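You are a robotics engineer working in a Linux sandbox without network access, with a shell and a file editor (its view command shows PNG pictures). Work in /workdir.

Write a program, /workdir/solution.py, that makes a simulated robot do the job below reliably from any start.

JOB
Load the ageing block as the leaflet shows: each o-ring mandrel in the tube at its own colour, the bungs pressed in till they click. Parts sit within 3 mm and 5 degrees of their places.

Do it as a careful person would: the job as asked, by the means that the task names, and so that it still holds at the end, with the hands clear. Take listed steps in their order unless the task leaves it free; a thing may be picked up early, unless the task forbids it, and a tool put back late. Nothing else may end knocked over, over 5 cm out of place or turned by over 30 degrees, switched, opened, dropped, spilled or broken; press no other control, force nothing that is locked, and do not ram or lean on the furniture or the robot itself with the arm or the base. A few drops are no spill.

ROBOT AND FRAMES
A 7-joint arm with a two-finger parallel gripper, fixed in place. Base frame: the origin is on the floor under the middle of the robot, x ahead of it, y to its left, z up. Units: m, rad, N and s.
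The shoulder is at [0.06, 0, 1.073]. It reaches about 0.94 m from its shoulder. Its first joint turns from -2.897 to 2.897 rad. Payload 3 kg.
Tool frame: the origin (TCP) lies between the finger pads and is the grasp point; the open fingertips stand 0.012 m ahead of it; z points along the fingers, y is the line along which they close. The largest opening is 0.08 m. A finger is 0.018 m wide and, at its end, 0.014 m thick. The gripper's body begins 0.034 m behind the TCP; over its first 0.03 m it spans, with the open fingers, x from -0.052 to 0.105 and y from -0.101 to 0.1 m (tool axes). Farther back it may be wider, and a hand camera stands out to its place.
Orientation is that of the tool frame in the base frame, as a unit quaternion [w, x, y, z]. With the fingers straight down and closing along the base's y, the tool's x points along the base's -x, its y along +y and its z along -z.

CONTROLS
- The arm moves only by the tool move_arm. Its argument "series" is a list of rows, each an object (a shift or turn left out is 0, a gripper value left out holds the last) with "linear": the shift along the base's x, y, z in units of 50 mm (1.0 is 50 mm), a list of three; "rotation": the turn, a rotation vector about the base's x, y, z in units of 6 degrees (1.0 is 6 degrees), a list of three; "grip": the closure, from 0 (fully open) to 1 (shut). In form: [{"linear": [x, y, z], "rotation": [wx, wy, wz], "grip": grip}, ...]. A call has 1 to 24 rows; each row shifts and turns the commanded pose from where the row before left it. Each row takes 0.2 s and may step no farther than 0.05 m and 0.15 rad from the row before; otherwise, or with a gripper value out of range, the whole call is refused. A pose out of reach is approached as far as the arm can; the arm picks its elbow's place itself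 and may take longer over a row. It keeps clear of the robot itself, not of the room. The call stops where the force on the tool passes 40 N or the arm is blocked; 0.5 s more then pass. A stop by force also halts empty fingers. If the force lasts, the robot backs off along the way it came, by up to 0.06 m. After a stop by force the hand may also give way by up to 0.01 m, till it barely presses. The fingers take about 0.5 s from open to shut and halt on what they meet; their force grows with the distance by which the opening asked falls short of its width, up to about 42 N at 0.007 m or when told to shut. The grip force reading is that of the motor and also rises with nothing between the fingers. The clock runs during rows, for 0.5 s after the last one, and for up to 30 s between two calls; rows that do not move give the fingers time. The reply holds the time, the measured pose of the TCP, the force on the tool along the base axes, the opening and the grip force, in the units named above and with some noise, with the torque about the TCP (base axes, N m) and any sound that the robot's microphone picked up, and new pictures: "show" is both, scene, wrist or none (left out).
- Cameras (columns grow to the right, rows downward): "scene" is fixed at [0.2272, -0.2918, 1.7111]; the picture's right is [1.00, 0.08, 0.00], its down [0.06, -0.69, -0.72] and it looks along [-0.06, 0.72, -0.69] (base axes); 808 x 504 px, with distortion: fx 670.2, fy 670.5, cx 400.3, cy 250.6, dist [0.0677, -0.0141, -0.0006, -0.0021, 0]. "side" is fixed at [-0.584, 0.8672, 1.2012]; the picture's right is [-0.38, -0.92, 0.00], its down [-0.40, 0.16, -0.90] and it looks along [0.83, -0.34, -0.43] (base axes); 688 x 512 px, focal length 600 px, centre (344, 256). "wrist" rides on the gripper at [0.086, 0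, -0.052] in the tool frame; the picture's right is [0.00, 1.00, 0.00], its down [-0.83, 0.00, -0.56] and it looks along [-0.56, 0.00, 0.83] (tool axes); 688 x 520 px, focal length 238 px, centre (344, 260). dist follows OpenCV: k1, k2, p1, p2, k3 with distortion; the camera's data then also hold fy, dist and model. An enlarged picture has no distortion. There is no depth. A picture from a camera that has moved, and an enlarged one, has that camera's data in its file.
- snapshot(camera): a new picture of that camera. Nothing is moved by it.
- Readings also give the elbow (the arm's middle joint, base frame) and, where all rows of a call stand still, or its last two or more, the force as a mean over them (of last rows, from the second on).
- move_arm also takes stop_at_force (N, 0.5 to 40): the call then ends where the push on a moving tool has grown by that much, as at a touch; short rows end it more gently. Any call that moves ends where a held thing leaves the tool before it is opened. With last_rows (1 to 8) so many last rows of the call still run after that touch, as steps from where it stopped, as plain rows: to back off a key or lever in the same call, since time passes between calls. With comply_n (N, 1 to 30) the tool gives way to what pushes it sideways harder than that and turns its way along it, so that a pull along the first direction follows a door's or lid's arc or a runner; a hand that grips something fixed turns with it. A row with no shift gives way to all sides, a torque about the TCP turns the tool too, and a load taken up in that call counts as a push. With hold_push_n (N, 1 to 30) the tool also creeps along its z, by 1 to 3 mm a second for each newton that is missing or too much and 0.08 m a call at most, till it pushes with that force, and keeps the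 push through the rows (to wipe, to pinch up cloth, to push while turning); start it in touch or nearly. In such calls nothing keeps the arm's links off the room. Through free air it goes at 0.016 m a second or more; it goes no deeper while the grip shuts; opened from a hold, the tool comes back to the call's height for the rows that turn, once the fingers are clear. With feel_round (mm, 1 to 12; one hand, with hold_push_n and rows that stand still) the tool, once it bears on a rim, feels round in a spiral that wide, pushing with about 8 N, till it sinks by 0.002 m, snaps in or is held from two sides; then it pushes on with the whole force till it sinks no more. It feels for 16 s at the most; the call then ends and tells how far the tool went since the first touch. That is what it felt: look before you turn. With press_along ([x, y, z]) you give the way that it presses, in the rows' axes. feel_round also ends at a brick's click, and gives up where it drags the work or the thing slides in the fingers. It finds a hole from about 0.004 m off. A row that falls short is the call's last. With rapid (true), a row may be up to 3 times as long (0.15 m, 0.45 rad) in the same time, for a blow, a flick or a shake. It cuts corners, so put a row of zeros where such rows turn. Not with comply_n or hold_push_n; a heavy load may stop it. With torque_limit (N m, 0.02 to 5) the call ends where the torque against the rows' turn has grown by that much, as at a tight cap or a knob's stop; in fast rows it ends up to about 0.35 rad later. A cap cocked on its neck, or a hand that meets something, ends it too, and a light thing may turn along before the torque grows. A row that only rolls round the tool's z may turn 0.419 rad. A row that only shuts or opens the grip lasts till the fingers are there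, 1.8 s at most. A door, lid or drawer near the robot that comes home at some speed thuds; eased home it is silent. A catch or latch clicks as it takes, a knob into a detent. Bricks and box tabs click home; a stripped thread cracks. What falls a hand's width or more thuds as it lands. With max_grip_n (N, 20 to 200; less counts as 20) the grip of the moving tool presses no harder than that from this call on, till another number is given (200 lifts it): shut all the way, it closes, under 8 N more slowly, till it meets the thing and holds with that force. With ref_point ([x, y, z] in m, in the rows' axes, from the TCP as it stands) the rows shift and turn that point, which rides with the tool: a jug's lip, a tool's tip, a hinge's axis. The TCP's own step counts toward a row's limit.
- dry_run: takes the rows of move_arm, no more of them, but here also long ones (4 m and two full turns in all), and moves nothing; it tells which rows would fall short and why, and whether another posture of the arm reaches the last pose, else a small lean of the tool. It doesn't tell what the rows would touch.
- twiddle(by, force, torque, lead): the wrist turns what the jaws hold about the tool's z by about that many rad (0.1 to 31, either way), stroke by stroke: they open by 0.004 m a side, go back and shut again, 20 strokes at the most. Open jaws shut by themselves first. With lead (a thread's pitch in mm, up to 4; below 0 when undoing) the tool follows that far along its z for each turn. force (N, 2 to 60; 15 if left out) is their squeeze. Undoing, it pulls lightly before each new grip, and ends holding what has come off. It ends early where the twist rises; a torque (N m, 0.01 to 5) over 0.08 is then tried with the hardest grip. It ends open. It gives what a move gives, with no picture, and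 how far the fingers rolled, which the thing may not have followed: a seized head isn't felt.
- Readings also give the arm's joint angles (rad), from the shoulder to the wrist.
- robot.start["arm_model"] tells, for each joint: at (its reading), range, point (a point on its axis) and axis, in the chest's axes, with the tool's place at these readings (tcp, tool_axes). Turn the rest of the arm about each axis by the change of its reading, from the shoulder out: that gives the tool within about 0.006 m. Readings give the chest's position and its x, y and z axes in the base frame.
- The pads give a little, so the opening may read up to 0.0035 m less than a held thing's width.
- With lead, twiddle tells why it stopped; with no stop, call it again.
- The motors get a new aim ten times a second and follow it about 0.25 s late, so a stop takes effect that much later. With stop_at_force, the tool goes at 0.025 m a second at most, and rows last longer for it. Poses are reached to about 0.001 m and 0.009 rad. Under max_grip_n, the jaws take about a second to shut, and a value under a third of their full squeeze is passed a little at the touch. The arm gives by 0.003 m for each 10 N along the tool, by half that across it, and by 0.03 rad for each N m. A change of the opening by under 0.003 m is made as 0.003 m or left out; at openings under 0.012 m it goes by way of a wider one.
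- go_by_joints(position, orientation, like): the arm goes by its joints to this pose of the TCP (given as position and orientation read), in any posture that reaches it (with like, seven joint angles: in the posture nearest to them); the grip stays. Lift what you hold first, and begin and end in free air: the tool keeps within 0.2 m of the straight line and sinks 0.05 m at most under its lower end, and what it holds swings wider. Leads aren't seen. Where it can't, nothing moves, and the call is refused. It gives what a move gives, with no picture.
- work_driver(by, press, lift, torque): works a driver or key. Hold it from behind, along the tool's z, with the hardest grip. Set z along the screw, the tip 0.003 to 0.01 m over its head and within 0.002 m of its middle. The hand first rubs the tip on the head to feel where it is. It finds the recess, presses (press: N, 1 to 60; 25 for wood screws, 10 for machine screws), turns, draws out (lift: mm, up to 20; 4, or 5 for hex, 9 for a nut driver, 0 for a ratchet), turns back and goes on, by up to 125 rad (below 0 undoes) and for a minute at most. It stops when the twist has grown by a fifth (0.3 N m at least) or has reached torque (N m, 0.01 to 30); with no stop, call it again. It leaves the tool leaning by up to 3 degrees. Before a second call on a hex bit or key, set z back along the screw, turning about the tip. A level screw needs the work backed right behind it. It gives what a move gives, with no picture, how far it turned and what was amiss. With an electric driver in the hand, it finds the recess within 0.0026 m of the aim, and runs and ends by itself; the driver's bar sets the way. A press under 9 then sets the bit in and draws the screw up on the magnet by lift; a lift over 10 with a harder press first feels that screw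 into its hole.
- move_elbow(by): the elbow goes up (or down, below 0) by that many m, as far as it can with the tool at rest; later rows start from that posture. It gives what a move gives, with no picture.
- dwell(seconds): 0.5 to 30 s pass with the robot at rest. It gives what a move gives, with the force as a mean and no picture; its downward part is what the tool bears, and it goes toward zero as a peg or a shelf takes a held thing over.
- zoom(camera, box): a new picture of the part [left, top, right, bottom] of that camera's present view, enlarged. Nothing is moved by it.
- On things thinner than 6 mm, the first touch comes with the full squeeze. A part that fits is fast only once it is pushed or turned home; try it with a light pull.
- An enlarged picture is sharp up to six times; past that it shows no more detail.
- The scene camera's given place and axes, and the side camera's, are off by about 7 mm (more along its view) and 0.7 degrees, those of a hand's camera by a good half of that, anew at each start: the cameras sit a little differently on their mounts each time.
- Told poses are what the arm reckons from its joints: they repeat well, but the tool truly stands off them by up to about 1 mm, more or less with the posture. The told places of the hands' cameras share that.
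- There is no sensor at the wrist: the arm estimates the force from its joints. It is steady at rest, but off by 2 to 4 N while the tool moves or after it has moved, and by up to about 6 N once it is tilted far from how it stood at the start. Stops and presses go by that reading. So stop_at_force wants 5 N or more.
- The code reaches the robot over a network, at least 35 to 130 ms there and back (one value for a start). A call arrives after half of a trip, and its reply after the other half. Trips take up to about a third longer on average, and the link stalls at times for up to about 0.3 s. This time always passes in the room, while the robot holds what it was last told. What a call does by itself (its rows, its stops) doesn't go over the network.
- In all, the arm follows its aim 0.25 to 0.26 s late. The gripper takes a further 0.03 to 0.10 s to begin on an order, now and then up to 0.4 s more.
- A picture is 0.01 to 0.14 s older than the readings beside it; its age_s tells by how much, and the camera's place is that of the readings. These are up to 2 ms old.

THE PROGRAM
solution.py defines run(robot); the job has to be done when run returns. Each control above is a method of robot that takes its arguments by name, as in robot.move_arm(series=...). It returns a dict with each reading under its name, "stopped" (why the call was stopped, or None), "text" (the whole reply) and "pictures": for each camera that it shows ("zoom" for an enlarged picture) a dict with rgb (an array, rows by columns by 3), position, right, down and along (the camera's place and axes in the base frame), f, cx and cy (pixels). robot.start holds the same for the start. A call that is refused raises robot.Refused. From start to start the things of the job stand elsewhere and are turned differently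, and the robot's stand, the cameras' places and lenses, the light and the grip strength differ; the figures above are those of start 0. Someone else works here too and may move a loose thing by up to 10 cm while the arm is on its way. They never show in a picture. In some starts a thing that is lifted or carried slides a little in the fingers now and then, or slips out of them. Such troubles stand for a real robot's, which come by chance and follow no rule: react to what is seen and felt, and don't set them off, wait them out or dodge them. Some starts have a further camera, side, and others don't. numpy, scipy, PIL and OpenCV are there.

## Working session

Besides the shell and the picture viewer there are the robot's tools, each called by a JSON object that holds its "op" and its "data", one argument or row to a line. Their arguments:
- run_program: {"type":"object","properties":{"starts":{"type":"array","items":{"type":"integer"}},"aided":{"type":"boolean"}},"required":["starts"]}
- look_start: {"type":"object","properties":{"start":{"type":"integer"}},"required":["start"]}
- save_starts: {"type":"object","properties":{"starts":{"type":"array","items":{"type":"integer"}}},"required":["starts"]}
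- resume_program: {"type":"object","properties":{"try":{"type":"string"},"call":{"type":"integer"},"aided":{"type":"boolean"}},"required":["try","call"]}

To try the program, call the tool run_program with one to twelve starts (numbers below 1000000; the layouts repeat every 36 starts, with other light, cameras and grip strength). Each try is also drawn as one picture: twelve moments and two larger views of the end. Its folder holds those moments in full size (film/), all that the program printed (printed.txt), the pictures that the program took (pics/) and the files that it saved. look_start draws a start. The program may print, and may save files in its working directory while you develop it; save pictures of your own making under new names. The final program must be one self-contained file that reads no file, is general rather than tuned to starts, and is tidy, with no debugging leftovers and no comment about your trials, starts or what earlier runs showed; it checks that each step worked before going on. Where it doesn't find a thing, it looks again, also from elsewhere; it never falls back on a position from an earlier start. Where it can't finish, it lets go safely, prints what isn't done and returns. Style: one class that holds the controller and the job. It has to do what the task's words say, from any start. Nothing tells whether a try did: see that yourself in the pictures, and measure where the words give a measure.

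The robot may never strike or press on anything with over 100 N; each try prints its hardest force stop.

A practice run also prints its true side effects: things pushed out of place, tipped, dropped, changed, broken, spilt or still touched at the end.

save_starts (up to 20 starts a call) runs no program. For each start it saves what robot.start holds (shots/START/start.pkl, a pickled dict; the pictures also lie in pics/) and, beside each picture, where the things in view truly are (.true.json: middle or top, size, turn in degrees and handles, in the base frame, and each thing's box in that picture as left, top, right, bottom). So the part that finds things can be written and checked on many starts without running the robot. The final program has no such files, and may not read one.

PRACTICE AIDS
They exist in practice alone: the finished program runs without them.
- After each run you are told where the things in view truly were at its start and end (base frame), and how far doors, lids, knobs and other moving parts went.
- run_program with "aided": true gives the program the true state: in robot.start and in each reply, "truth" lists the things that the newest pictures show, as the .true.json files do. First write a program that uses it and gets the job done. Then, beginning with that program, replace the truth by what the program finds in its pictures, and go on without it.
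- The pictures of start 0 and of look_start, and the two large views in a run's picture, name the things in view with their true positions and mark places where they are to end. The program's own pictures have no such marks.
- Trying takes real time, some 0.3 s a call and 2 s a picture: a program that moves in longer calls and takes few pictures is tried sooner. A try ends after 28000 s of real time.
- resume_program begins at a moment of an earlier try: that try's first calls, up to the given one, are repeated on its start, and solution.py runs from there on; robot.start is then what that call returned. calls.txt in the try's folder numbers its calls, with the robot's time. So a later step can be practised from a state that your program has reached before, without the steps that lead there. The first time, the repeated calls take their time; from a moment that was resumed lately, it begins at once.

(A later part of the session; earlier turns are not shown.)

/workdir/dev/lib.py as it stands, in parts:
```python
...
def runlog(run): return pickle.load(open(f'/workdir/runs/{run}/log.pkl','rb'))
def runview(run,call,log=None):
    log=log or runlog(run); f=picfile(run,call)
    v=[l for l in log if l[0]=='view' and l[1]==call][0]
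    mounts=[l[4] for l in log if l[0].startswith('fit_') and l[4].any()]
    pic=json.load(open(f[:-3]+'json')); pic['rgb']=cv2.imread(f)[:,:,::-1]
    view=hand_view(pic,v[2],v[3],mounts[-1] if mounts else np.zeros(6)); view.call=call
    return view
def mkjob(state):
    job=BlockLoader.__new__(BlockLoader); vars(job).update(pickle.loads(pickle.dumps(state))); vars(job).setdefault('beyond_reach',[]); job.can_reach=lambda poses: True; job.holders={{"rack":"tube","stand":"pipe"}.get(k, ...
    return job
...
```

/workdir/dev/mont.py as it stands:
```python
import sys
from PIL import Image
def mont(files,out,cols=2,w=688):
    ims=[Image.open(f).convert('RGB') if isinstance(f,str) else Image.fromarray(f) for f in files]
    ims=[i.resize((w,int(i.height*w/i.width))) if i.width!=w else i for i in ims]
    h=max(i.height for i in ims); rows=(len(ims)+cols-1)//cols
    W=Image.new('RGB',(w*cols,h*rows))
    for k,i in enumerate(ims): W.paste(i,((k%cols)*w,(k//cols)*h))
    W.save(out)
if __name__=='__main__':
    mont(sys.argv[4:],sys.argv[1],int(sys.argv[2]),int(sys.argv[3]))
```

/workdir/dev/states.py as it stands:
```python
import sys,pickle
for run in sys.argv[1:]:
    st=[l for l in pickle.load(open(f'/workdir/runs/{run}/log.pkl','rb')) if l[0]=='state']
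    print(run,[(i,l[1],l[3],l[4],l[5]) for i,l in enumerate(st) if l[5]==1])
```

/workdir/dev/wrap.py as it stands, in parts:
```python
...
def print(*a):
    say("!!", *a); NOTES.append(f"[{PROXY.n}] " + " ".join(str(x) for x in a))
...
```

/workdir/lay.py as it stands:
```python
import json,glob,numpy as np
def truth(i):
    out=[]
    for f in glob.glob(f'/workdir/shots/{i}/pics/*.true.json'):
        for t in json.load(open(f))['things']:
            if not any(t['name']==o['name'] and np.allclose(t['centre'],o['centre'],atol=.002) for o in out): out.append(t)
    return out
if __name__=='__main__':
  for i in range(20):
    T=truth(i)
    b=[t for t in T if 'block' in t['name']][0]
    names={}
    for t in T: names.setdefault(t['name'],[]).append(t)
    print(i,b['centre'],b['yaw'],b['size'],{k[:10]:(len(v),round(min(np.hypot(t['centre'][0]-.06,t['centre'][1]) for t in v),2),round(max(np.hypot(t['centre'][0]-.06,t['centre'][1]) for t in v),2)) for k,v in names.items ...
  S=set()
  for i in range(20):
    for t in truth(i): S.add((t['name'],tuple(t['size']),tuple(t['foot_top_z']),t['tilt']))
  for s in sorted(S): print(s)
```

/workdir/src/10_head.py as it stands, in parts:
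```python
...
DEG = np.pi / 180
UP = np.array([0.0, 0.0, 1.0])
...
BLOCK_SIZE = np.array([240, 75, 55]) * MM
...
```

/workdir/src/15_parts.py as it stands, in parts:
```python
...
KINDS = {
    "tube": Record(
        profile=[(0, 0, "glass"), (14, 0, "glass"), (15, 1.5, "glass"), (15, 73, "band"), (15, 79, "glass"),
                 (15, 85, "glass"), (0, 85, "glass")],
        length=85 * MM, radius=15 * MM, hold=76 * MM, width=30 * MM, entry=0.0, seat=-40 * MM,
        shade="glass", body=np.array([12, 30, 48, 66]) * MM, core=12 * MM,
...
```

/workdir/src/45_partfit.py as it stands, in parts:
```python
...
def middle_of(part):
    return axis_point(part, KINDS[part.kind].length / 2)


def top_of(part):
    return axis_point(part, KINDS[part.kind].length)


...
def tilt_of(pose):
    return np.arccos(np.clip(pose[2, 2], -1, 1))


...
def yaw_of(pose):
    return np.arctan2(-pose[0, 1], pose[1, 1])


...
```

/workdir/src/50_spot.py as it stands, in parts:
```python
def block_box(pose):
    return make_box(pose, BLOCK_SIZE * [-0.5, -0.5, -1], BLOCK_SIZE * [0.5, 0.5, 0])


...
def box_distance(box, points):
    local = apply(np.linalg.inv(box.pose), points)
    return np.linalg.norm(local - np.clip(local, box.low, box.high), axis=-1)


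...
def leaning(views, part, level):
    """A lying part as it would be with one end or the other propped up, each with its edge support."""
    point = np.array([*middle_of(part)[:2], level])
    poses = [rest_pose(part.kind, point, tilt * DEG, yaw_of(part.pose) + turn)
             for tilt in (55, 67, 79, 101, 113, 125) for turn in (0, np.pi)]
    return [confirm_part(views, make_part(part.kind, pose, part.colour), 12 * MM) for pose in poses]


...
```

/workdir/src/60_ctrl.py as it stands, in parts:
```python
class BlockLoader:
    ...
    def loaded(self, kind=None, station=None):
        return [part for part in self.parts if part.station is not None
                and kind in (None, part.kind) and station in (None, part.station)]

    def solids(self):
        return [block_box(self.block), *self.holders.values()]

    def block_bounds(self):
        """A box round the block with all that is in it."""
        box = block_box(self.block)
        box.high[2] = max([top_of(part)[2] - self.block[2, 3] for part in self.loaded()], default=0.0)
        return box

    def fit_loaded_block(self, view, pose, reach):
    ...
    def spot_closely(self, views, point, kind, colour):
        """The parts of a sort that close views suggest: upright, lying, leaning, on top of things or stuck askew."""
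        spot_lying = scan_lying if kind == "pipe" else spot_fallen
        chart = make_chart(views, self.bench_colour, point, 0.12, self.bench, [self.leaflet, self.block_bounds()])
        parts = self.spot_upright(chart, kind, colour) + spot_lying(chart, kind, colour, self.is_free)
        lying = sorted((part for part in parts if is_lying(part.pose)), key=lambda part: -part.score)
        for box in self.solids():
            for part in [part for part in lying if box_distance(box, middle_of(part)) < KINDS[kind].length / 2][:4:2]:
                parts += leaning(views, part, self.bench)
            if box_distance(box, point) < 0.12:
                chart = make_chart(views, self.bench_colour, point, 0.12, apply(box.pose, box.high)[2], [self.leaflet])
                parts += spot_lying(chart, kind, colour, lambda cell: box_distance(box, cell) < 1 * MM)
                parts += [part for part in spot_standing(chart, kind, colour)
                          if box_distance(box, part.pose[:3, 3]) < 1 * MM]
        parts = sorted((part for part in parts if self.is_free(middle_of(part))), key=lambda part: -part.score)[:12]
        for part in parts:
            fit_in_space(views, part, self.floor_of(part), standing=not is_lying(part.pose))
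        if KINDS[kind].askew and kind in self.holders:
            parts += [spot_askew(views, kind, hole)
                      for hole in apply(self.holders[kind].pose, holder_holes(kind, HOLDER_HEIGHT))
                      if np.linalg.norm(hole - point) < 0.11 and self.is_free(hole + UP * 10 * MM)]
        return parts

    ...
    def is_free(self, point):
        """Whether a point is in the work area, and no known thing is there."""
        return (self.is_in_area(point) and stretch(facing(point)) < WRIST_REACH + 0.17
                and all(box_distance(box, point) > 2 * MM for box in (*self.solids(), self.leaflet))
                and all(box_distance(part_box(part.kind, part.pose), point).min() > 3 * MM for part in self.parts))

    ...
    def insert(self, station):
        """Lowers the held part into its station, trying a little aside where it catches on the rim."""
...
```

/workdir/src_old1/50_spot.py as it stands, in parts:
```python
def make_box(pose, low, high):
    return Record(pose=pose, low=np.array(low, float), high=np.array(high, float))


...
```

```bash
cd /workdir && sed -n 420,800p src/60_ctrl.py
```

```text
        pose, support = fit_seated(view, part, self.block, 2 * MM + proud)
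        offset = (pose - part.pose)[:3, 3]
        if support < SURE[kind].seated or np.hypot(*offset[:2]) > 6 * MM or abs(offset[2]) > 3 * MM + proud:
            return False
        part.pose = make_pose([*apply(pose, UP * model.length)[:2], (pose if proud else part.pose)[2, 3]])
        part.station, part.home = station, not proud
        self.parts.append(part)
        return True

    def is_at_station(self, kind, station):
        """Looks from several sides whether a part is in a station, be it askew; if so it is taken as loaded."""
        views = []
        for part in self.loaded(kind, station):
            self.forget(part)
        for _ in self.circle(self.seat("bung", station)):
            self.measure_block(self.look())
            views.append(self.zoom_on_seat(kind, station))
            if self.is_seated(views[-1], kind, station):
                return True
        if not KINDS[kind].askew:
            return False
        part = spot_askew(views, kind, self.opening_for(kind, station))
        if part.score > SURE[kind].found and not self.is_dead_end(middle_of(part)):
            part.station = station
            self.parts.append(part)
        return bool(self.loaded(kind, station))

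    # Planning

    def seat(self, kind, station):
        """Where a part's foot belongs."""
        return apply(self.block, [STATION_X[station], HOLE_Y, KINDS[kind].seat])

    def opening_for(self, kind, station):
        """The middle of the rim that a part's foot has to pass."""
        return apply(self.block, [STATION_X[station], HOLE_Y, KINDS[kind].entry])

    def release_pose(self, kind, station, grip, yaw):
        """The tool's pose when it lets go: at the seat, or as near as the fingers may come to the tube."""
        tool = make_pose(self.seat(kind, station), UP * yaw) @ np.linalg.inv(grip)
        if kind == "mandrel":
            rim = self.block[2, 3] + KINDS[kind].entry
            tool = raised(tool, 2.5 * MM - height_over(tip_box(tool, KINDS[kind].width), rim))
        return tool

    def placings(self, kind, station, grip):
        """The tool's poses for setting a part in, with their costs, cheapest first. A bung wants room to twist."""
        obstacles = self.obstacles(self.loaded(station=station))
        tools = [self.release_pose(kind, station, grip, yaw) for yaw in np.arange(0, 360, 10) * DEG]
        costs = np.array([pose_cost(tool, KINDS[kind].width + RELEASE_GAP, obstacles, self.bench)
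                          + (tool[:3, 1] @ self.block[:3, 1]) ** 4 for tool in tools])
        if kind == "bung":
            room = sum(np.cumprod([np.roll(costs, side * step) < np.inf for step in range(1, 10)], axis=0).sum(0)
                       for side in (-1, 1))
            costs += np.maximum(10 - room, 0)
        return cheapest(zip(costs, tools))

    def parkings(self, kind, grip, obstacles):
        """The tool's poses for putting a part down on open bench, best of all upright, and its poses after that."""
        model, options, spots = KINDS[kind], [], self.bench_spots
        opening, low = model.width + GRASP_GAP, obstacles[obstacles[:, 2] < self.bench + 0.1]
        room = np.array([np.linalg.norm((low - spot)[:, :2], axis=1).min() - abs(polar(spot)[1] - 0.48) / 4
                         for spot in spots])
        for _ in range(3):
            spot = spots[room.argmax()]
            room[np.linalg.norm(spots - spot, axis=1) < 50 * MM] = -1
            for tilt, side, yaw in itertools.product((*model.rights, 90, 105), (-1, 1), np.arange(0, 360, 20) * DEG):
                pose = rest_pose(kind, spot, side * tilt * DEG, yaw)
                tool = pose @ np.linalg.inv(grip)
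                fall = max(0.0, 3 * MM - height_over(hand_box(tool, model.width), self.bench))
                if fall > (4 if tilt < 90 else 15) * MM or clearance(part_box(kind, pose), obstacles) < 10 * MM:
                    continue
                cost = pose_cost(raised(tool, fall), opening, obstacles, self.bench) + tilt / 10 + fall * 200
                rest = rest_pose(kind, spot, side * model.falls[0] * DEG * (tilt >= 90), yaw)
                if tilt >= 90 and cost < np.inf:
                    cost += 5 + min(pose_cost(regrasp, opening, obstacles, self.bench)
                                    for regrasp in grasps(make_part(kind, rest), -45 * DEG, self.bench)
                                    if regrasp[:3, 2] @ rest[:3, 2] < 0)
                options.append((cost, raised(tool, fall), rest))
        return cheapest(options)

    def choose_grasp(self, kind, station):
        """The part to take next for a station, the tool's pose in that part's frame, and the fingers' opening.

        One that is in the station but not home comes first.
        A fallen part that can't go straight to the station is taken so that it can be put down better.
        """
        sort = (kind, colour_for(kind, station))
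        loose = [part for part in self.parts if (part.kind, part.colour) == sort and part.station is None]
        candidates = self.loaded(kind, station) or loose
        if not candidates:
            raise RuntimeError(f"no {kind} is to be seen")
        for goal, tight in ((station, False), (None, False), (None, True)):
            options = []
            for lean, least_to_come in zip(LEANS, [*16 * (1 - np.cos(LEANS[1:])), np.inf]):
                options = cheapest(options + self.grasp_options(candidates, lean, goal, tight))
                best = [option for option in options if option[0] < least_to_come]
                for _, part, tool, opening, release in best[:3] + best[3:60:4]:
                    if self.can_reach([raised(tool, 0.05), tool, raised(release, 0.08), release]):
                        return part, np.linalg.inv(part.pose) @ tool, opening
                options = options[len(best):]
        self.beyond_reach += [middle_of(part) for part in candidates]
        raise RuntimeError(f"no {kind} can be reached")

    def grasp_options(self, candidates, lean, station, tight):
        """Grasps with this lean that lead to the station or, without one, to the bench.

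        Each has its cost, the part, the tool's pose, the fingers' opening and the pose for letting go.
        """
        options, ends = [], {}
        for part in candidates:
            obstacles, itself = self.obstacles([part]), apply(part.pose, hull_points(part.kind))
            fitting = []
            for tool in grasps(part, lean, self.bench, tight):
                opening = width_between(tool, itself) + (TIGHT_GAP if tight else GRASP_GAP)
                if clearance(hand_box(tool, FULL_OPENING), itself) > 3 * MM:
                    fitting.append((pose_cost(tool, opening, obstacles, self.bench), tool, opening))
            for cost, tool, opening in cheapest(fitting)[: 3 if station is None else None]:
                grip = between_pads(np.linalg.inv(tool) @ part.pose)
                key = tuple(grip.round(2).flat)
                if key not in ends:
                    ends[key] = (self.parkings(part.kind, grip, obstacles) if station is None
                                 else self.placings(part.kind, station, grip))
                options += [(cost + end[0], part, tool, opening, end[1]) for end in ends[key][:1]]
        return options

    # Handling

    def pick(self, part, hold, opening):
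        """Takes a part with the tool at the pose `hold` in the part's frame, coming with the fingers that far open."""
        model = KINDS[part.kind]

        def grasp():
            return off_floor(part.pose @ hold, self.bench)

        top = apply(part.pose, hull_points(part.kind))[:, 2].max()
        above = 28 * MM - height_over(tip_box(grasp(), model.width), top)
        self.travel(raised(grasp(), above), opening)
        self.check_bench(self.look())
        if not self.measure(part, 8 * MM, 0.85 if is_lying(part.pose) or part.station is not None else 1.0):
            self.lost_at = middle_of(part)
            self.dead_ends.append(self.lost_at)
            raise RuntimeError(f"the {part.kind} isn't where it was")
        self.settle(raised(grasp(), above - 20 * MM))
        if self.lower(self.tool[2, 3] - grasp()[2, 3], 5 * MM) and self.tool[2, 3] > grasp()[2, 3] + 2 * MM:
            raise RuntimeError(f"the fingers met something on the way to the {part.kind}")
        self.settle(grasp())
        if self.measure(part, 3 * MM, 0.8) and np.linalg.norm((self.tool - grasp())[:2, 3]) > 1.2 * MM:
            self.settle(grasp())
        grip = np.linalg.inv(self.tool) @ part.pose
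        self.set_fingers(0.0)
        if not 0.65 * model.width < self.opening < max(2 * model.radius + 2 * MM, opening - 3 * MM):
            self.set_fingers(opening)
            raise RuntimeError(f"the fingers didn't close on the {part.kind}")
        self.forget(part)
        part.station = None
        self.held, self.grip, self.snapped = part, between_pads(grip), False

    def put_down(self):
        """Puts the held part back where it stood or, if it was picked up lying, down on open bench."""
        part, model = self.held, KINDS[self.held.kind]
        for _ in range(3):
            back = [(part.pose @ np.linalg.inv(self.grip), part.pose)]
            others = [option[1:] for option in self.parkings(part.kind, self.grip, self.obstacles())[:20]]
            stood = tilt_of(part.pose) < 5 * DEG and part.pose[2, 3] < self.bench + 10 * MM
            options = back + others if stood else others + back
            reached = (option for option in options if self.can_reach([raised(option[0], 0.05), option[0]]))
            release, rest = next(reached, back[0])
            pose = release @ self.grip
            self.travel(raised(release, 40 * MM))
            self.sight(self.tool[:3, 3])
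            if np.abs(release @ self.grip - pose)[:3, 2].max() < 8 * DEG:
                break
        release = pose @ np.linalg.inv(self.grip)
        release = raised(release, max(0.0, 2 * MM - height_over(hand_box(release, model.width), self.bench)))
        self.settle(raised(release, 25 * MM))
        self.lower(25 * MM, 2.5 * MM)
        self.held, part.pose = None, rest
        self.set_fingers(self.opening + GRASP_GAP)
        self.parts.append(part)
        self.rise(model.length + 30 * MM)

    def fetch(self, kind, station):
        """Gets a part into the fingers so that it can be set into the station."""
        for _ in range(4):
            self.pick(*self.choose_grasp(kind, station))
            if self.placings(kind, station, self.grip):
                return
            self.put_down()
        raise RuntimeError(f"the {kind} can't be held so that it goes in")

    def sight(self, point):
        """Measures how the part sits in the fingers, in a picture that also shows a point; returns that view."""
        ends = np.vstack([apply(self.tool @ self.grip, [[0, 0, 0], UP * KINDS[self.held.kind].length]), point])
        middle = (ends.min(0) + ends.max(0)) / 2
        view = self.zoom(middle, np.linalg.norm(ends - middle, axis=1).max() + 20 * MM)
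        screens, view.screens = view.screens, []
        self.grip = follow_grip(view, self.held, self.grip)
        view.screens = [part_box(self.held.kind, self.tool @ self.grip) for _ in screens]
        return view

    def find_entry(self, station):
        """The middle of the opening that the held part goes into, or None where that isn't in its place."""
        kind = self.held.kind
        entry = self.opening_for(kind, station)
        view = self.sight(entry)
        if kind == "tube":
            pose, support = self.fit_loaded_block(view, self.block, 3 * MM)
            found, sure = apply(pose, [STATION_X[station], HOLE_Y, 0]), 0.5
        else:
            under = self.loaded("bung" if kind == "pipe" else "tube", station)[0]
            pose, support = fit_seated(view, under, self.block)
            found, sure = apply(pose, UP * KINDS[under.kind].length), SURE[under.kind].seated
        return found if support > sure and np.linalg.norm((found - entry)[:2]) < 4.5 * MM else None

    def approach(self, station):
        """Carries the held part over its station; returns the middle of the opening that it goes into."""
        kind, model = self.held.kind, KINDS[self.held.kind]
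        for attempt in range(4):
            tools = [tool for _, tool in self.placings(kind, station, self.grip)]
            release = next((tool for tool in tools[3 * attempt // 2:] or tools if self.can_reach([tool])), None)
            if release is None:
                raise RuntimeError(f"there is no room for the hand at the {STATIONS[station]} station")
            planned = (release @ self.grip)[:3, 3]
            self.travel(raised(release, self.block[2, 3] + model.entry + 28 * MM - planned[2]))
            self.measure_block(self.look())
            if np.linalg.norm((self.seat(kind, station) - planned)[:2]) < 5 * MM:
                entry = self.find_entry(station)
                if entry is not None and tilt_of(release @ self.grip) < ASKEW:
                    return entry
        raise RuntimeError(f"the {STATIONS[station]} station isn't where it was")

    def over_seat(self, station):
        """Where the held part's foot is, from its seat."""
        return (self.tool @ self.grip)[:3, 3] - self.seat(self.held.kind, station)

    def is_in(self, station):
        """Whether the held part is upright, and its foot has passed the opening that it goes into."""
        model, offset = KINDS[self.held.kind], self.over_seat(station)
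        return (np.hypot(*offset[:2]) < 8 * MM and offset[2] < model.entry - model.seat - 1.8 * MM
                and tilt_of(self.tool @ self.grip) < ASKEW)

    def insert(self, station):
        """Lowers the held part into its station, trying a little aside where it catches on the rim."""
        kind, entry = self.held.kind, self.approach(station)
        for nudge in NUDGES:
            self.glide(line(self.tool, plumb(self.tool, self.grip, entry + UP * 7 * MM), 10 * MM))
            self.sight(entry)
            yaw = yaw_of(self.tool @ self.grip)
            self.settle(plumb(self.tool, self.grip, apply(make_pose(entry, UP * yaw), [*nudge, 5 * MM])))
            release = self.release_pose(kind, station, self.grip, yaw)[2, 3]
            self.lower(self.tool[2, 3] - release + {"mandrel": 0.0, "bung": -TWIST_HEIGHT}.get(kind, 3 * MM), 2.5 * MM)
            if kind == "bung" and not self.is_in(station):
                self.push([8])
            if self.is_in(station) if kind == "bung" else self.tool[2, 3] - release < 3 * MM:
                return
            self.rise(max(entry[2] + 7 * MM - (self.tool @ self.grip)[2, 3], 5 * MM))
        raise RuntimeError(f"the {kind} won't go in")

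    def press(self, station):
        """Twists the held bung in the tube's mouth and pushes it, with a new grip each time, till it clicks."""
        start, obstacles = raised(self.tool, -self.over_seat(station)[2]), self.obstacles(self.loaded(station=station))
        opening = KINDS["bung"].width + RELEASE_GAP

        def twisted(angle, height=0.0):
            return raised(shifted(start, (start @ self.grip)[:3, 3], turn_about(UP, angle)[None])[0], height)

        def room(side):
            fits = [pose_cost(twisted(side * angle), opening, obstacles, self.bench) < np.inf
                    for angle in np.arange(5 * DEG, TWIST + 1 * DEG, 5 * DEG)]
            angle = side * np.cumprod(fits).sum() * 5 * DEG
            while abs(angle) > 10 * DEG and not self.can_reach([twisted(angle)]):
                angle *= 0.7
            return angle

        def turn(begin, end, height):
            angles = np.linspace(begin, end, int(abs(end - begin) / ROW_TURN) + 2)
            self.glide([twisted(angle, height) for angle in angles])

        back, forth = sorted((room(-1), room(1)), key=abs)
        back = np.clip(back, forth - TWIST, forth + TWIST)
        for count, (forces, further) in enumerate(PUSHES):
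            if self.snapped:
                return
            if count:
                self.set_fingers(opening)
                turn(forth, back, self.over_seat(station)[2])
                self.set_fingers(0.0)
            turn(back if count else 0.0, forth, TWIST_HEIGHT)
            self.push(forces, further)
            if not self.snapped:
                self.check_upright()

    def check_upright(self):
        """Draws the held bung out of the tube again if the push has tipped it in the fingers."""
        grip = self.grip
        self.sight(self.tool[:3, 3])
        if tilt_of(self.tool @ self.grip) > ASKEW:
            self.rise(20 * MM)
            raise RuntimeError("the bung tipped in the tube's mouth")
        self.grip = grip

    def let_go(self, station):
        """Opens the fingers, draws them off and checks that the part sits in its place."""
        kind, self.held = self.held.kind, None
        if kind == "bung" and self.snapped:
            self.clicked.add(station)
        self.set_fingers(KINDS[kind].width + RELEASE_GAP)
        top = self.block[2, 3] + max(KINDS[kind].entry, KINDS[kind].seat + KINDS[kind].length)
        self.rise(top + 45 * MM - self.tool[2, 3])
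        if not self.is_seated(self.zoom_on_seat(kind, station), kind, station):
            raise RuntimeError(f"the {kind} isn't seen in its place")

    # The job

    def is_done(self, kind, station):
        return any(part.home for part in self.loaded(kind, station))

    def recover(self, kind, station, attempt):
        """After a setback: looks into the station and maps the bench anew, every other time with an empty hand.

        Where searching goes on in vain, the best leads are once taken on trust; picking checks them from close by.
        """
        if self.held and (self.is_in(station) or attempt % 2 == 0):
            self.free_hand(attempt, station)
        if not self.held and self.is_at_station(kind, station):
            return
        self.read_bench(self.tour((24 + 6 * (attempt % 3)) * DEG))
        self.search(attempt)
        if attempt == 3:
            self.adopt(lead for lead in self.leads if lead.score > 0.8 * SURE[lead.kind].afar)

    def load(self, attempt, kind, station):
        """Sets one part into a station."""
        if attempt:
            self.recover(kind, station, attempt)
        if self.is_done(kind, station):
            return
        if not self.held:
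            self.fetch(kind, station)
        if kind != "bung" or not self.is_in(station):
            self.insert(station)
        if kind == "bung":
            self.press(station)
        self.let_go(station)
        if not self.is_done(kind, station):
            raise RuntimeError("the bung didn't click")

    def free_hand(self, attempt, station):
        if self.held and self.is_in(station):
            self.let_go(station)
        elif self.held:
            self.put_down()

    def withdraw(self, attempt):
        self.go_over(bearing(self.tool[:3, 3]), 0.45 - 0.05 * attempt)

    def persist(self, tries, step, *arguments):
        """Tries a step, which is told the attempt's number, till it works; returns whether it did."""
        for attempt in range(tries):
            try:
                step(attempt, *arguments)
                return True
            except (RuntimeError, ValueError, self.robot.Refused) as trouble:
                print(f"Setback: {trouble}.")
        return False

    def do_job(self):
        """Works through the leaflet's steps; a station whose step can't be done is left as it is from then on."""
        undone = {}
        if self.persist(5, self.get_bearings):
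            for kind, station in itertools.product(KINDS, range(4)):
                if station not in undone and (self.held or not self.persist(7, self.load, kind, station)):
                    undone[station] = kind
                    self.persist(3, self.free_hand, station)
        else:
            undone = dict.fromkeys(range(4), "tube")
        self.persist(3, self.withdraw)
        for station, kind in undone.items():
            print(f"Not done: the {STATIONS[station]} station, from its {kind} on.")
```

```bash
cd /workdir && cat src/55_plan.py src/45_partfit.py; cat dev/t67.py dev/t64.py
```

```text
def box_points(box, step, margin=0.0):
    """Points all over a box that is grown by a margin."""
    low, high = box.low - margin, box.high + margin
    points = lattice(*[np.linspace(a, b, int(np.ceil((b - a) / step)) + 1) for a, b in zip(low, high)])
    return apply(box.pose, points[(np.isclose(points, low) | np.isclose(points, high)).any(1)])


@functools.cache
def hull_points(kind):
    """Points all round a part, in its own frame."""
    length = KINDS[kind].length
    rings = [[[0.0, 0.0, length]]]
    for height in np.linspace(0, length, int(length / (6 * MM)) + 2):
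        row = round(height * 1e4) + 10
        radius = section(kind)[max(row - 25, 0): row + 25].any(0).nonzero()[0].max() * 1e-4 + 0.3 * MM
        rings.append(heading(np.arange(12) * 30 * DEG) * radius + UP * height)
    return np.concatenate(rings)


def height_over(box, floor):
    """How far boxes stay over a level."""
    middles = apply(box.pose, (box.low + box.high) / 2)
    return (middles[:, 2] - (box.high - box.low) / 2 @ np.abs(box.pose[2, :3])).min() - floor


def clearance(box, points):
    """How far boxes stay from the points, up to 30 mm; negative with one inside."""
    local = apply(np.linalg.inv(box.pose), points)
    local = local[((local > box.low.min(0) - 0.03) & (local < box.high.max(0) + 0.03)).all(1)][:, None]
    return np.maximum(box.low - local, local - box.high).max(-1).min(initial=0.03)


def stretch(tool):
    """How far the wrist is from the shoulder."""
    offset = apply(tool, [0, 0, -WRIST_BEHIND]) - SHOULDER
    return np.hypot(offset @ tool[:3, 2], np.linalg.norm(np.cross(offset, tool[:3, 2])) - WRIST_ASIDE)


def wrist_turn(tool):
    """How far the camera is turned from the robot's side, within the range of the last joint."""
    return wrap(yaw_of(tool) - bearing(tool[:3, 3]) - np.mean(WRIST_RANGE)) + np.mean(WRIST_RANGE)


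def facing(position, turn=0.0, lean=0.0):
    """The tool's pose at a position, with the camera turned that far from the robot's side."""
    return make_pose(position, tool_axes(bearing(position) + np.pi + turn, lean))


def pose_cost(tool, opening, obstacles, floor):
    """How awkward a pose is for the arm; infinite where it can't be reached or the hand doesn't fit."""
    turn = wrist_turn(tool)
    if not (WRIST_RANGE[0] < turn < WRIST_RANGE[1] and stretch(tool) < WRIST_REACH and tool[2, 2] < -0.45):
        return np.inf
    hand = hand_box(tool, opening)
    room = clearance(hand, obstacles)
    if min(room, height_over(hand, floor)) < 1 * MM:
        return np.inf
    return (6 * ramp(room, 12 * MM, 0) ** 2 + (turn / (150 * DEG)) ** 2 + 8 * (1 + tool[2, 2])
            + 1.5 * ramp(stretch(tool), WRIST_REACH - 0.04, WRIST_REACH)
            + 4 * ramp(stretch(raised(tool, 0.06)), WRIST_NEAREST + 0.02, WRIST_NEAREST - 0.02))


def cheapest(options):
    """Those of the options, each beginning with its cost, that can be had at all, cheapest first."""
    return sorted((option for option in options if option[0] < np.inf), key=lambda option: option[0])


def off_floor(tool, floor):
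    """The tool's pose, raised as far as needed for the fingertips to clear a level."""
    return raised(tool, max(0.0, 1.5 * MM - height_over(tip_box(tool, 0.0), floor)))


def grasps(part, lean, floor, tight=False):
    """The tool's poses that have a part's top end between the pads, flat against them, with the tool leaning so far.

    In a tight place the fingers may also take a lying part elsewhere, less deep, askew, rolled or by its two ends.
    """
    model, axis, lying = KINDS[part.kind], part.pose[:3, 2], is_lying(part.pose)
    ways = [(15 * MM if tilt_of(part.pose) > 135 * DEG else model.hold, 0.0, 0.0, 0.0)]
    if tight and lying:
        ways = lattice(np.linspace(model.length + 3 * MM, 3 * MM, 7), np.array([0, 5, 9]) * MM,
                       np.array([0, 15, -15]) * DEG, np.array([0, 20, -20]) * DEG)
    tools = []
    for (hold, shallow, skew, roll), yaw in itertools.product(ways, np.arange(0, 360, 180 if lying else 10) * DEG):
        axes = Rotation.from_rotvec(axis * roll).as_matrix() @ tool_axes(yaw_of(part.pose) + yaw + skew, lean)
        tips = np.abs(axis @ axes) @ [FINGER_WIDTH / 2, 0, FINGERTIP]
        tool = make_pose(axis_point(part, hold - FINGERTIP + tips) - axes[:, 2] * shallow, axes)
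        if lying or abs(axis @ axes[:, 1]) < np.sin(ASKEW):
            tools.append(tool if shallow else off_floor(tool, floor))
    return tools + (end_grasps(part, lean, floor) if tight and lying else [])


def end_grasps(part, lean, floor):
    """The tool's poses that have a lying part's two ends between the fingertips."""
    tools = []
    for side, aside in itertools.product((-90 * DEG, 90 * DEG), np.array([0, 3, 5]) * MM * np.sign(lean)):
        yaw = yaw_of(part.pose) + side
        axes, tips = tool_axes(yaw, lean), middle_of(part) + heading(yaw) * aside - UP * 8 * MM
        tools.append(off_floor(make_pose(tips - axes[:, 2] * FINGERTIP, axes), floor))
    return tools


def width_between(tool, points):
    """How far the fingers have to be open to pass over the points of a part."""
    local = np.abs(apply(np.linalg.inv(tool), points) + [0, 0, FINGERTIP])
    return 2 * local[(local[:, 0] < FINGER_WIDTH / 2 + 1 * MM) & (local[:, 2] < 2 * FINGERTIP), 1].max(initial=0.0)


def line(start, goal, step):
    """Poses along the straight way between two poses that are turned alike, or nearly."""
    shift, turn = goal[:3, 3] - start[:3, 3], Rotation.from_matrix(goal[:3, :3] @ start[:3, :3].T).as_rotvec()
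    count = int(max(np.linalg.norm(shift) / step, np.linalg.norm(turn) / ROW_TURN)) + 1
    return list(shifted(start, start[:3, 3], np.arange(1, count + 1)[:, None] / count * np.r_[shift, turn]))


def arc(start, goal, step):
    """Poses along a way that swings round the robot and keeps the last joint within its range."""
    ends = np.array([[*polar(pose[:3, 3])[::-1], pose[2, 3], wrist_turn(pose)] for pose in (start, goal)])
    leans = [Rotation.from_matrix(facing(pose[:3, 3], wrist_turn(pose))[:3, :3].T @ pose[:3, :3]).as_rotvec()
             for pose in (start, goal)]
    change = ends[1] - ends[0]
    length = np.linalg.norm(change[:3] * [1, ends[:, 0].max(), 1])
    turn = np.hypot(change[1] + change[3], np.linalg.norm(leans[1] - leans[0]))
    poses = []
    for share in np.linspace(0, 1, int(max(length / step, turn / ROW_TURN)) + 2)[1:]:
        radius, angle, height, turn = ends[0] + share * change
        position = SHOULDER * [1, 1, 0] + heading(angle) * radius + UP * height
        poses.append(facing(position, turn) @ make_pose([0, 0, 0], leans[0] + share * (leans[1] - leans[0])))
    return poses


def rows_along(start, poses):
    """The rows of move_arm that lead through the poses."""
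    return [{"linear": ((pose[:3, 3] - last[:3, 3]) / (50 * MM)).tolist(),
             "rotation": (Rotation.from_matrix(pose[:3, :3] @ last[:3, :3].T).as_rotvec() / (6 * DEG)).tolist()}
            for last, pose in zip([start] + poses, poses)]


def make_part(kind, pose, colour=None):
    """`station` is set once the part is in the block, and `home` once it sits there as it should."""
    return Record(kind=kind, colour=colour, pose=pose, station=None, home=False, score=0.0)


def colour_for(kind, station):
    """The colour of the part that belongs in a station; only mandrels have one."""
    return STATIONS[station] if kind == "mandrel" else None


def lowest_point(kind, tilt):
    """How far a part that is tilted so far reaches over its foot's middle; negative for under it."""
    return min(height * np.cos(tilt) - radius * abs(np.sin(tilt)) for radius, height, _ in KINDS[kind].profile) * MM


def rest_pose(kind, point, tilt, yaw):
    """The pose of a part that rests on a level top with its middle over a point, tilted towards yaw."""
    pose = make_pose([0, 0, 0], UP * yaw) @ make_pose([0, 0, 0], [0, tilt, 0])
    pose[:3, 3] = point - pose[:3, 2] * [1, 1, 0] * KINDS[kind].length / 2 - UP * lowest_point(kind, tilt)
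    return pose


def part_box(kind, pose):
    radius = KINDS[kind].radius
    return make_box(pose, [[-radius, -radius, 0.0]], [[radius, radius, KINDS[kind].length]])


def axis_point(part, height):
    return apply(part.pose, [0, 0, height])


def middle_of(part):
    return axis_point(part, KINDS[part.kind].length / 2)


def top_of(part):
    return axis_point(part, KINDS[part.kind].length)


def core_points(part):
    """Points that are sure to show a part and not what lies behind it, as its bore would."""
    model = KINDS[part.kind]
    return apply(part.pose, lattice(*[[-model.core / 2, model.core / 2]] * 2, model.body))


def tilt_of(pose):
    return np.arccos(np.clip(pose[2, 2], -1, 1))


def is_lying(pose):
    return abs(pose[2, 2]) < 0.8


def yaw_of(pose):
    return np.arctan2(-pose[0, 1], pose[1, 1])


@functools.cache
def section(kind):
    """A part's cross-section as a mask, by height and radius in steps of 0.1 mm, slightly shrunk."""
    corners = np.array([corner[:2] for corner in KINDS[kind].profile]) * 10 + [0, 10]
    mask = cv2.fillPoly(np.zeros((900, 200), np.uint8), [np.round(corners).astype(np.int32)], 1)
    return cv2.erode(mask, np.ones((5, 5), np.uint8)).astype(bool)


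def meets_part(kind, points, rays):
    """Which rays, from points in the part's frame, run into the part."""
    ways = points[:, None] + unit(rays)[:, None] * np.geomspace(0.6 * MM, 50 * MM, 40)[:, None]
    rows = np.clip(ways[..., 2] * 1e4 + 10.5, 0, 899).astype(int)
    columns = np.clip(np.hypot(ways[..., 0], ways[..., 1]) * 1e4 + 0.5, 0, 199).astype(int)
    return section(kind)[rows, columns].any(1)


def part_edges(part, eye):
    """The edges of a part that show from an eye given in the part's frame."""
    profile = KINDS[part.kind].profile
    corners = np.array([corner[:2] for corner in profile]) * MM
    tints = [np.array(TINTS[part.colour if corner[2] == "own" else corner[2]]) for corner in profile]
    runs = unit(np.diff(corners, axis=0))
    distance, towards = np.hypot(*eye[:2]) + 1e-9, np.arctan2(eye[1], eye[0])
    grazing = corners[:-1, 0] * runs[:, 1] + (eye[2] - corners[:-1, 1]) * runs[:, 0]
    outlines, creases = [], []

    def swept(section_points, radial):
        return radial * section_points[..., :1] + UP * section_points[..., 1:]

    for index, run in enumerate(runs):
        length = np.linalg.norm(corners[index + 1] - corners[index])
        if abs(grazing[index]) < abs(run[1]) * distance and length > 2 * MM and run[1] > 0:
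            shares = np.linspace(0.08, 0.92, int(length / (1.5 * MM)) + 1)[:, None]
            for side in (-1, 1):
                radial = heading(towards + side * np.arccos(grazing[index] / (run[1] * distance)))
                points = swept(corners[index] + shares * length * run, radial)
                outlines.append(make_edges(points, swept(run, radial), radial, unit(tints[index]), 1.0))
        if index == 0:
            continue
        angles = np.linspace(-np.pi, np.pi, max(int(corners[index, 0] / (0.22 * MM)), 28), endpoint=False)
        radial = heading(towards + angles)
        points, along = swept(corners[index], radial), np.cross(UP, radial)
        before, after = (runs[i, 1] * distance * np.cos(angles) > grazing[i] for i in (index - 1, index))
        bend = runs[index - 1, 0] * run[1] - runs[index - 1, 1] * run[0]
        rim = make_edges(points, along, swept(run, radial), unit(tints[index - 1] - tints[index]), 1.0)
        if rim.tint.any() or bend > 0.6:
            creases.append(some_edges(rim, before & after))
        if rim.tint.any() and part.kind == "tube":
            creases.append(some_edges(make_edges(points, along, UP, np.zeros(3), 0.5), ~before & ~after))
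        if bend > 0:
            for facing, outward, tint in ((before & ~after, runs[index - 1], tints[index - 1]),
                                          (after & ~before, -run, tints[index])):
                outlines.append(some_edges(make_edges(points, along, swept(outward, radial), unit(tint), 1.0), facing))
    outline = join_edges(outlines)
    outline.tint[meets_part(part.kind, outline.points, outline.points - eye)] = 0
    edges = join_edges([outline] + creases)
    if part.kind == "tube":
        return edges
    return some_edges(edges, ~meets_part(part.kind, edges.points, eye - edges.points))


def with_gleam(edges, eye, up):
    """A lying pipe's sides hardly show, but a bright stripe runs along it; eye and up are in its own frame."""
    middle = np.arctan2(*(unit(eye[:2]) + up[:2])[::-1])
    heights = np.arange(3, 61, 1.5) * MM
    radii = np.where(np.abs(heights - 22.5 * MM) < 5.5 * MM, 7 * MM, 4 * MM)
    stripe = [make_edges(np.outer(radii, heading(middle + side * 22 * DEG)) + np.outer(heights, UP), UP,
                         heading(middle + side * 90 * DEG), -unit(TINTS["black"]), 1.0) for side in (-1, 1)]
    edges.weight = np.where(np.abs(edges.along[:, 2]) > 0.5, 0.2, 1.0)
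    return join_edges([edges, *stripe])


def shown_edges(part, pose, eye):
    """The edges of a part at a pose that show from an eye given in the part's frame."""
    edges = part_edges(part, eye)
    return with_gleam(edges, eye, pose[2, :3]) if part.kind == "pipe" and is_lying(pose) else edges


def visible_edges(view, part, pose, floor=0.0, squash=1.0):
    """A part's edges in a view, leaving out those under the height `floor` or behind the hand.

    `squash` is the share of its width that the fingers leave it.
    """
    across = pose[:3, :3].T @ view.tool[:3, 1]
    shape = np.eye(3) - (1 - squash) * np.outer(across, across)
    edges = shown_edges(part, pose, np.linalg.solve(shape, apply(np.linalg.inv(pose), view.eye)))
    edges.points, edges.along = edges.points @ shape, edges.along @ shape
    return unhidden(view, edges, pose, floor)


def fit_resting(view, part, reach, floor=0.0, rise=0.3 * MM, lean=0.2 * DEG):
    """A part's pose near where it is believed to be; `rise` and `lean` are the doubts about it."""
    lying = is_lying(part.pose)
    freedoms = [*LEVEL_FREEDOMS, shift_along(UP, rise), turn_about(part.pose[:3, 1], lean + 2 * DEG * lying),
                turn_about(UP, 5 * DEG) if lying else turn_about(part.pose[:3, 0], lean)]
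    step = max(0.8 * MM, pixel_size(view, middle_of(part)) * 1.5)
    turns = span(2.5 * reach / KINDS[part.kind].length * lying, 3 * step / KINDS[part.kind].length)
    sweep = lattice(span(reach, step), span(reach, step), span(rise // MM * MM, 1 * MM), [0], [0], turns)
    edges_at = functools.partial(visible_edges, view, part, floor=floor)
    return fit_pose(view, edges_at, part.pose, sweep, np.array(freedoms), step)


def fit_in_space(views, part, floor, standing):
    """Refines a part's pose on several views at once, and notes their support as its score."""
    freedoms = [*LEVEL_FREEDOMS]
    if not standing:
        freedoms += [shift_along(UP, 3 * MM), *(turn_about(axis, 5 * DEG) for axis in part.pose[:3, :2].T)]
    for reach in (2.5 * MM, 1.2 * MM):
        sightings = [(view, visible_edges(view, part, part.pose, floor)) for view in views]
        sightings = [(view, edges) for view, edges in sightings if len(edges.points) >= 20]
        if len(sightings) < 2:
            part.score = 0.0
            return
        part.pose = snap_to_edges(sightings, part.pose, middle_of(part), np.array(freedoms), reach)
    part.score = np.median([edge_support(view, edges, part.pose[None], 0.25 * MM)[0] for view, edges in sightings])


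def fit_seated(view, part, block, rise=0.3 * MM):
    """The pose of a part in the block, from what shows of it over the thing that it sits in."""
    floor = block[2, 3] + (0.0 if part.kind == "mandrel" else KINDS[part.kind].entry)
    return fit_resting(view, part, 2.5 * MM, floor, rise, 0.5 * DEG)


def fit_held(view, part, grip, across, along, swing):
    """The pose of a part in the fingers, near the pose `grip` in the tool frame.

    The pads leave it free in their plane: to shift across and along its axis, and to swing, by up to these amounts.
    """
    pose = view.tool @ grip
    x, y, z = pose[:3, :3].T
    twists = np.array([shift_along(x, 1.0), shift_along(z, 1.0), turn_about(y, 1.0)])
    sweep = lattice(span(across, 1 * MM), span(along, 1 * MM), span(swing, 2 * MM / KINDS[part.kind].length)) @ twists
    doubts = np.minimum([[across], [along / 4], [swing / 4]], [[2 * MM], [2 * MM], [3 * DEG]])
    freedoms = np.array([*twists * doubts, shift_along(y, 0.5 * MM), turn_about(x, 0.3 * DEG)])
    return best_fit(fit_pose(view, functools.partial(visible_edges, view, part, squash=squash), pose, sweep, freedoms)
                    for squash in (1.0, BUNG_SQUASH)[: 1 + (part.kind == "bung")])


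def between_pads(grip):
    """A part's pose in the tool frame once the pads have squared and centred it, unless they hold it by its ends."""
    if abs(grip[1, 2]) > 0.9:
        return grip
    axis = unit(grip[:3, 2] * [1, 0, 1])
    return make_pose(grip[:3, 3] * [1, 0, 1], np.column_stack([np.cross([0, 1, 0], axis), [0, 1, 0], axis]))


def follow_grip(view, part, grip):
    """The held part's pose in the tool frame, which was `grip`. A slide, and a swing still more, has to be clear."""
    fits = [fit_held(view, part, grip, 3 * MM, 0.4 * MM, 0.0)]
    for across, along, swing, doubt in ((4, 14, 0, 0.0), (4, 4, 8, 0.04), (14, 14, 28, 0.07)):
        pose, support = fit_held(view, part, grip, across * MM, along * MM, swing * DEG)
        fits.append((pose, support - SURE[part.kind].slid - doubt))
    return np.linalg.inv(view.tool) @ best_fit(fits)[0]


def plumb(tool, grip, foot):
    """The tool's pose, turned no more than needed, that has the held part upright with its foot at a point."""
    return make_pose(foot, UP * yaw_of(tool @ grip)) @ np.linalg.inv(grip)


from lib import *
run='061_start206'; log=runlog(run); fs=[]
L=[l for l in log if l[0]=='inspect']; print([(l[1][0],(l[3][:2]*1e3).round().tolist()) for l in L][:14])
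l=min(L[:12],key=lambda l:np.linalg.norm(l[3][:2]-[.53,.29]))
for i,c in enumerate(l[1]):
    v=runview(run,c,log); im=rgb_of(v); u=project(v,np.array([[.53,.29,.796]]))[0].astype(int); r=150
    f=f'/tmp/o{i}.png'; cv2.imwrite(f,im[max(u[1]-r,0):u[1]+r,max(u[0]-r,0):u[0]+r,::-1]); fs.append(f)
mont(fs,'/tmp/m.png',4,400)
from lib import *
import time
for run in sys.argv[1:]:
    log=runlog(run); l=[l for l in log if l[0]=='inspect' and ('pipe',None) in mkjob(l[2]).missing()][0]
    job=mkjob(l[2]); views=[runview(run,c,log) for c in l[1]]
    for v in views: v.screens+=job.solids()
    t=time.time(); parts=job.spot_closely(views,l[3],'pipe',None); print(run,round(time.time()-t))
    for p in sorted(parts,key=lambda p:-p.score)[:5]: print('  ',round(p.score,2),(middle_of(p)*1e3).round(),round(tilt_of(p.pose)/DEG),round(yaw_of(p.pose)/DEG),job.is_free(middle_of(p)))
```

```bash
cd /workdir/dev && python3 t67.py && cat lib.py | head -120 && python3 states.py 061_start206 | head -30
```

```text
[(207, [533.0, 266.0]), (215, [363.0, 266.0]), (223, [448.0, 413.0]), (231, [618.0, 118.0]), (239, [703.0, 266.0]), (248, [448.0, 118.0]), (258, [618.0, 413.0]), (266, [544.0, 350.0]), (299, [533.0, 266.0]), (307, [274.0, 117.0]), (316, [278.0, 413.0]), (325, [788.0, 118.0]), (333, [278.0, 118.0]), (342, [533.0, 560.0])]
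import glob,sys,pickle
sys.path.insert(0,'/workdir'); sys.path.insert(0,'/workdir/dev')
for _f in sorted(glob.glob('/workdir/src/*.py')): exec(compile(open(_f).read(),_f,'exec'))
from mont import mont
from lay import truth
np.set_printoptions(precision=3,suppress=True,linewidth=160)
def lview(l,mount=np.zeros(6),opening=.08):
    return hand_view(l[3],make_pose(l[1],l[2]),opening,mount)
def rgb_of(view): return np.clip(np.exp(view.log)-12+.5,0,255).astype(np.uint8)
def draw(img,view,pts,col=(255,0,255),r=1):
    for u in project(view,np.asarray(pts).reshape(-1,3)):
        if np.abs(u).max()<5000: cv2.circle(img,(int(round(u[0]*16)),int(round(u[1]*16))),int(r*16),col,-1,cv2.LINE_AA,4)
    return img
SETS=[37,2,3,4,5,6,7,11,12,13]
def load(s): return pickle.load(open(f'/workdir/runs/008_start{s}/log.pkl','rb'))
def kind_of(t): return {'ageing tube':'tube','o-ring mandrel':'mandrel','vent pipe':'pipe','bored bung':'bung'}.get(t['name'])
def truth_parts(T):
    out=[];k=0
    for t in T:
        if not kind_of(t): continue
        p=make_part(kind_of(t),make_pose([*t['centre'][:2],t['foot_top_z'][0]]))
        if p.kind=='mandrel': p.colour=STATIONS[k]; k+=1
        out.append(p)
    return out
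def overlay(view,part,pose,**k):
    img=rgb_of(view); e=visible_edges(view,part,pose,**k); P=apply(pose,e.points); t=e.tint.any(1)
    draw(img,view,P[t],(255,0,255),1.3); draw(img,view,P[~t],(255,255,0),1.3); return img
import json,os,re
def picfile(run,call):
    d=f'/workdir/runs/{run}'
    calls=[int(l.split()[0][1:]) for l in open(d+'/texts.txt') if re.match(r'#\d+ (snapshot|zoom)',l)]
    files=[f for f in sorted(glob.glob(d+'/pics/*.png'),key=lambda f:int(os.path.basename(f).split('_')[0])) if not os.path.basename(f).startswith('000')]
    return files[len(files)-len(calls):][calls.index(call)]
def runlog(run): return pickle.load(open(f'/workdir/runs/{run}/log.pkl','rb'))
def runview(run,call,log=None):
    log=log or runlog(run); f=picfile(run,call)
    v=[l for l in log if l[0]=='view' and l[1]==call][0]
    mounts=[l[4] for l in log if l[0].startswith('fit_') and l[4].any()]
    pic=json.load(open(f[:-3]+'json')); pic['rgb']=cv2.imread(f)[:,:,::-1]
    view=hand_view(pic,v[2],v[3],mounts[-1] if mounts else np.zeros(6)); view.call=call
    return view
def mkjob(state):
    job=BlockLoader.__new__(BlockLoader); vars(job).update(pickle.loads(pickle.dumps(state))); vars(job).setdefault('beyond_reach',[]); job.can_reach=lambda poses: True; job.holders={{"rack":"tube","stand":"pipe"}.get(k,k):v for k,v in job.holders.items()}
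    return job
def falls(run):
    C=pickle.load(open(f'/workdir/runs/{run}/falls.pkl','rb'))
    for c in C:
        c['run']=run
        c['views']=[Record(**{k:v for k,v in d.items() if k!='png'},slopes={},log=np.log(cv2.imdecode(np.frombuffer(d['png'],np.uint8),1).astype(np.float32)+12)) for d in c['views']]
    return C
061_start206 [(8, 183, 'mandrel', 3, 1), (17, 953, 'bung', 2, 1), (20, 1064, 'pipe', 1, 1)]
```

View /tmp/m.png

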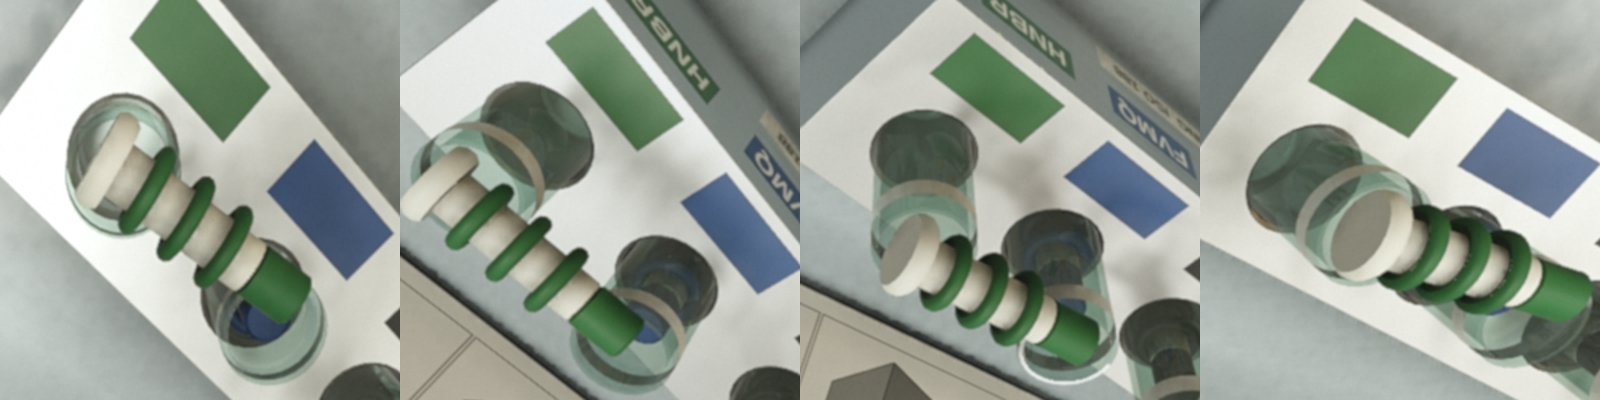

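```bash
cd /workdir && cat dev/ed.py && python3 - <<'P'
import sys; sys.path.insert(0,'dev')
from ed import *
f='src/60_ctrl.py'
s=open(f).read()
old='''        for box in self.solids():
            for part in [part for part in lying if box_distance(box, middle_of(part)) < KINDS[kind].length / 2][:4:2]:
                parts += leaning(views, part, self.bench)
            if box_distance(box, point) < 0.12:
'''
new='''        for box in self.solids():
            for part in [part for part in lying if box_distance(box, middle_of(part)) < KINDS[kind].length / 2][:4:2]:
                parts += leaning(views, part, self.bench)
        for box in self.solids() + [block_box(self.block, KINDS[kind].entry)] * (kind != "tube"):
            if box_distance(box, point) < 0.12:
'''
assert old in s
s=s.replace(old,new)
old='''        box = block_box(self.block)
        box.high[2] = max([top_of(part)[2] - self.block[2, 3] for part in self.loaded()], default=0.0)
        return box
'''
new='''        return block_box(self.block, max([top_of(part)[2] - self.block[2, 3] for part in self.loaded()], default=0.0))
'''
assert old in s
s=s.replace(old,new)
open(f,'w').write(s)
f='src/50_spot.py'
s=open(f).read()
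old='''def block_box(pose):
    return make_box(pose, BLOCK_SIZE * [-0.5, -0.5, -1], BLOCK_SIZE * [0.5, 0.5, 0])
'''
new='''def block_box(pose, above=0.0):
    """The block, with the room up to some height over its top."""
    return make_box(pose, BLOCK_SIZE * [-0.5, -0.5, -1], BLOCK_SIZE * [0.5, 0.5, 0] + UP * above)
'''
assert old in s
open(f,'w').write(s.replace(old,new))
P
cat > dev/t68.py <<'P'
from lib import *
import time
run='061_start206'; log=runlog(run)
for l in [l for l in log if l[0]=='inspect' and l[1][0] in (207,266,299)]:
    job=mkjob(l[2]); views=[runview(run,c,log) for c in l[1]]
    for v in views: v.screens+=job.solids()
    t=time.time(); parts=job.spot_closely(views,l[3],'mandrel','green'); print(run,l[1][0],round(time.time()-t))
    for p in sorted(parts,key=lambda p:-p.score)[:4]: print('  ',round(p.score,2),(middle_of(p)*1e3).round(),round(tilt_of(p.pose)/DEG),round(yaw_of(p.pose)/DEG),job.is_free(middle_of(p)))
P
cd dev && python3 t68.py
```

```text
def sub(p,a,b):
    p='/workdir/'+p; s=open(p).read(); assert s.count(a)==1,(p,a,s.count(a)); open(p,'w').write(s.replace(a,b))
def between(p,a,b,new):
    p='/workdir/'+p; s=open(p).read(); assert s.count(a)==1,(p,a,s.count(a)); i=s.index(a); j=s.index(b,i) if b else len(s); open(p,'w').write(s[:i]+new+s[j:])
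C='src/60_ctrl.py'
061_start206 207 4
   0.41 [533. 288. 841.] 91 86 True
   0.33 [533. 289. 840.] 89 -94 True
   0.22 [535. 302. 862.] 180 90 True
   0.21 [539. 304. 862.] 0 0 True
061_start206 266 3
   0.64 [533. 288. 837.] 91 85 True
   0.28 [533. 290. 841.] 89 -94 True
   0.18 [534. 290. 862.] 0 0 True
   0.17 [541. 321. 862.] 0 0 True
061_start206 299 4
   0.44 [533. 288. 840.] 91 86 True
   0.36 [533. 289. 839.] 90 -94 True
   0.21 [539. 303. 862.] 0 0 True
   0.19 [535. 300. 862.] 180 90 True
```

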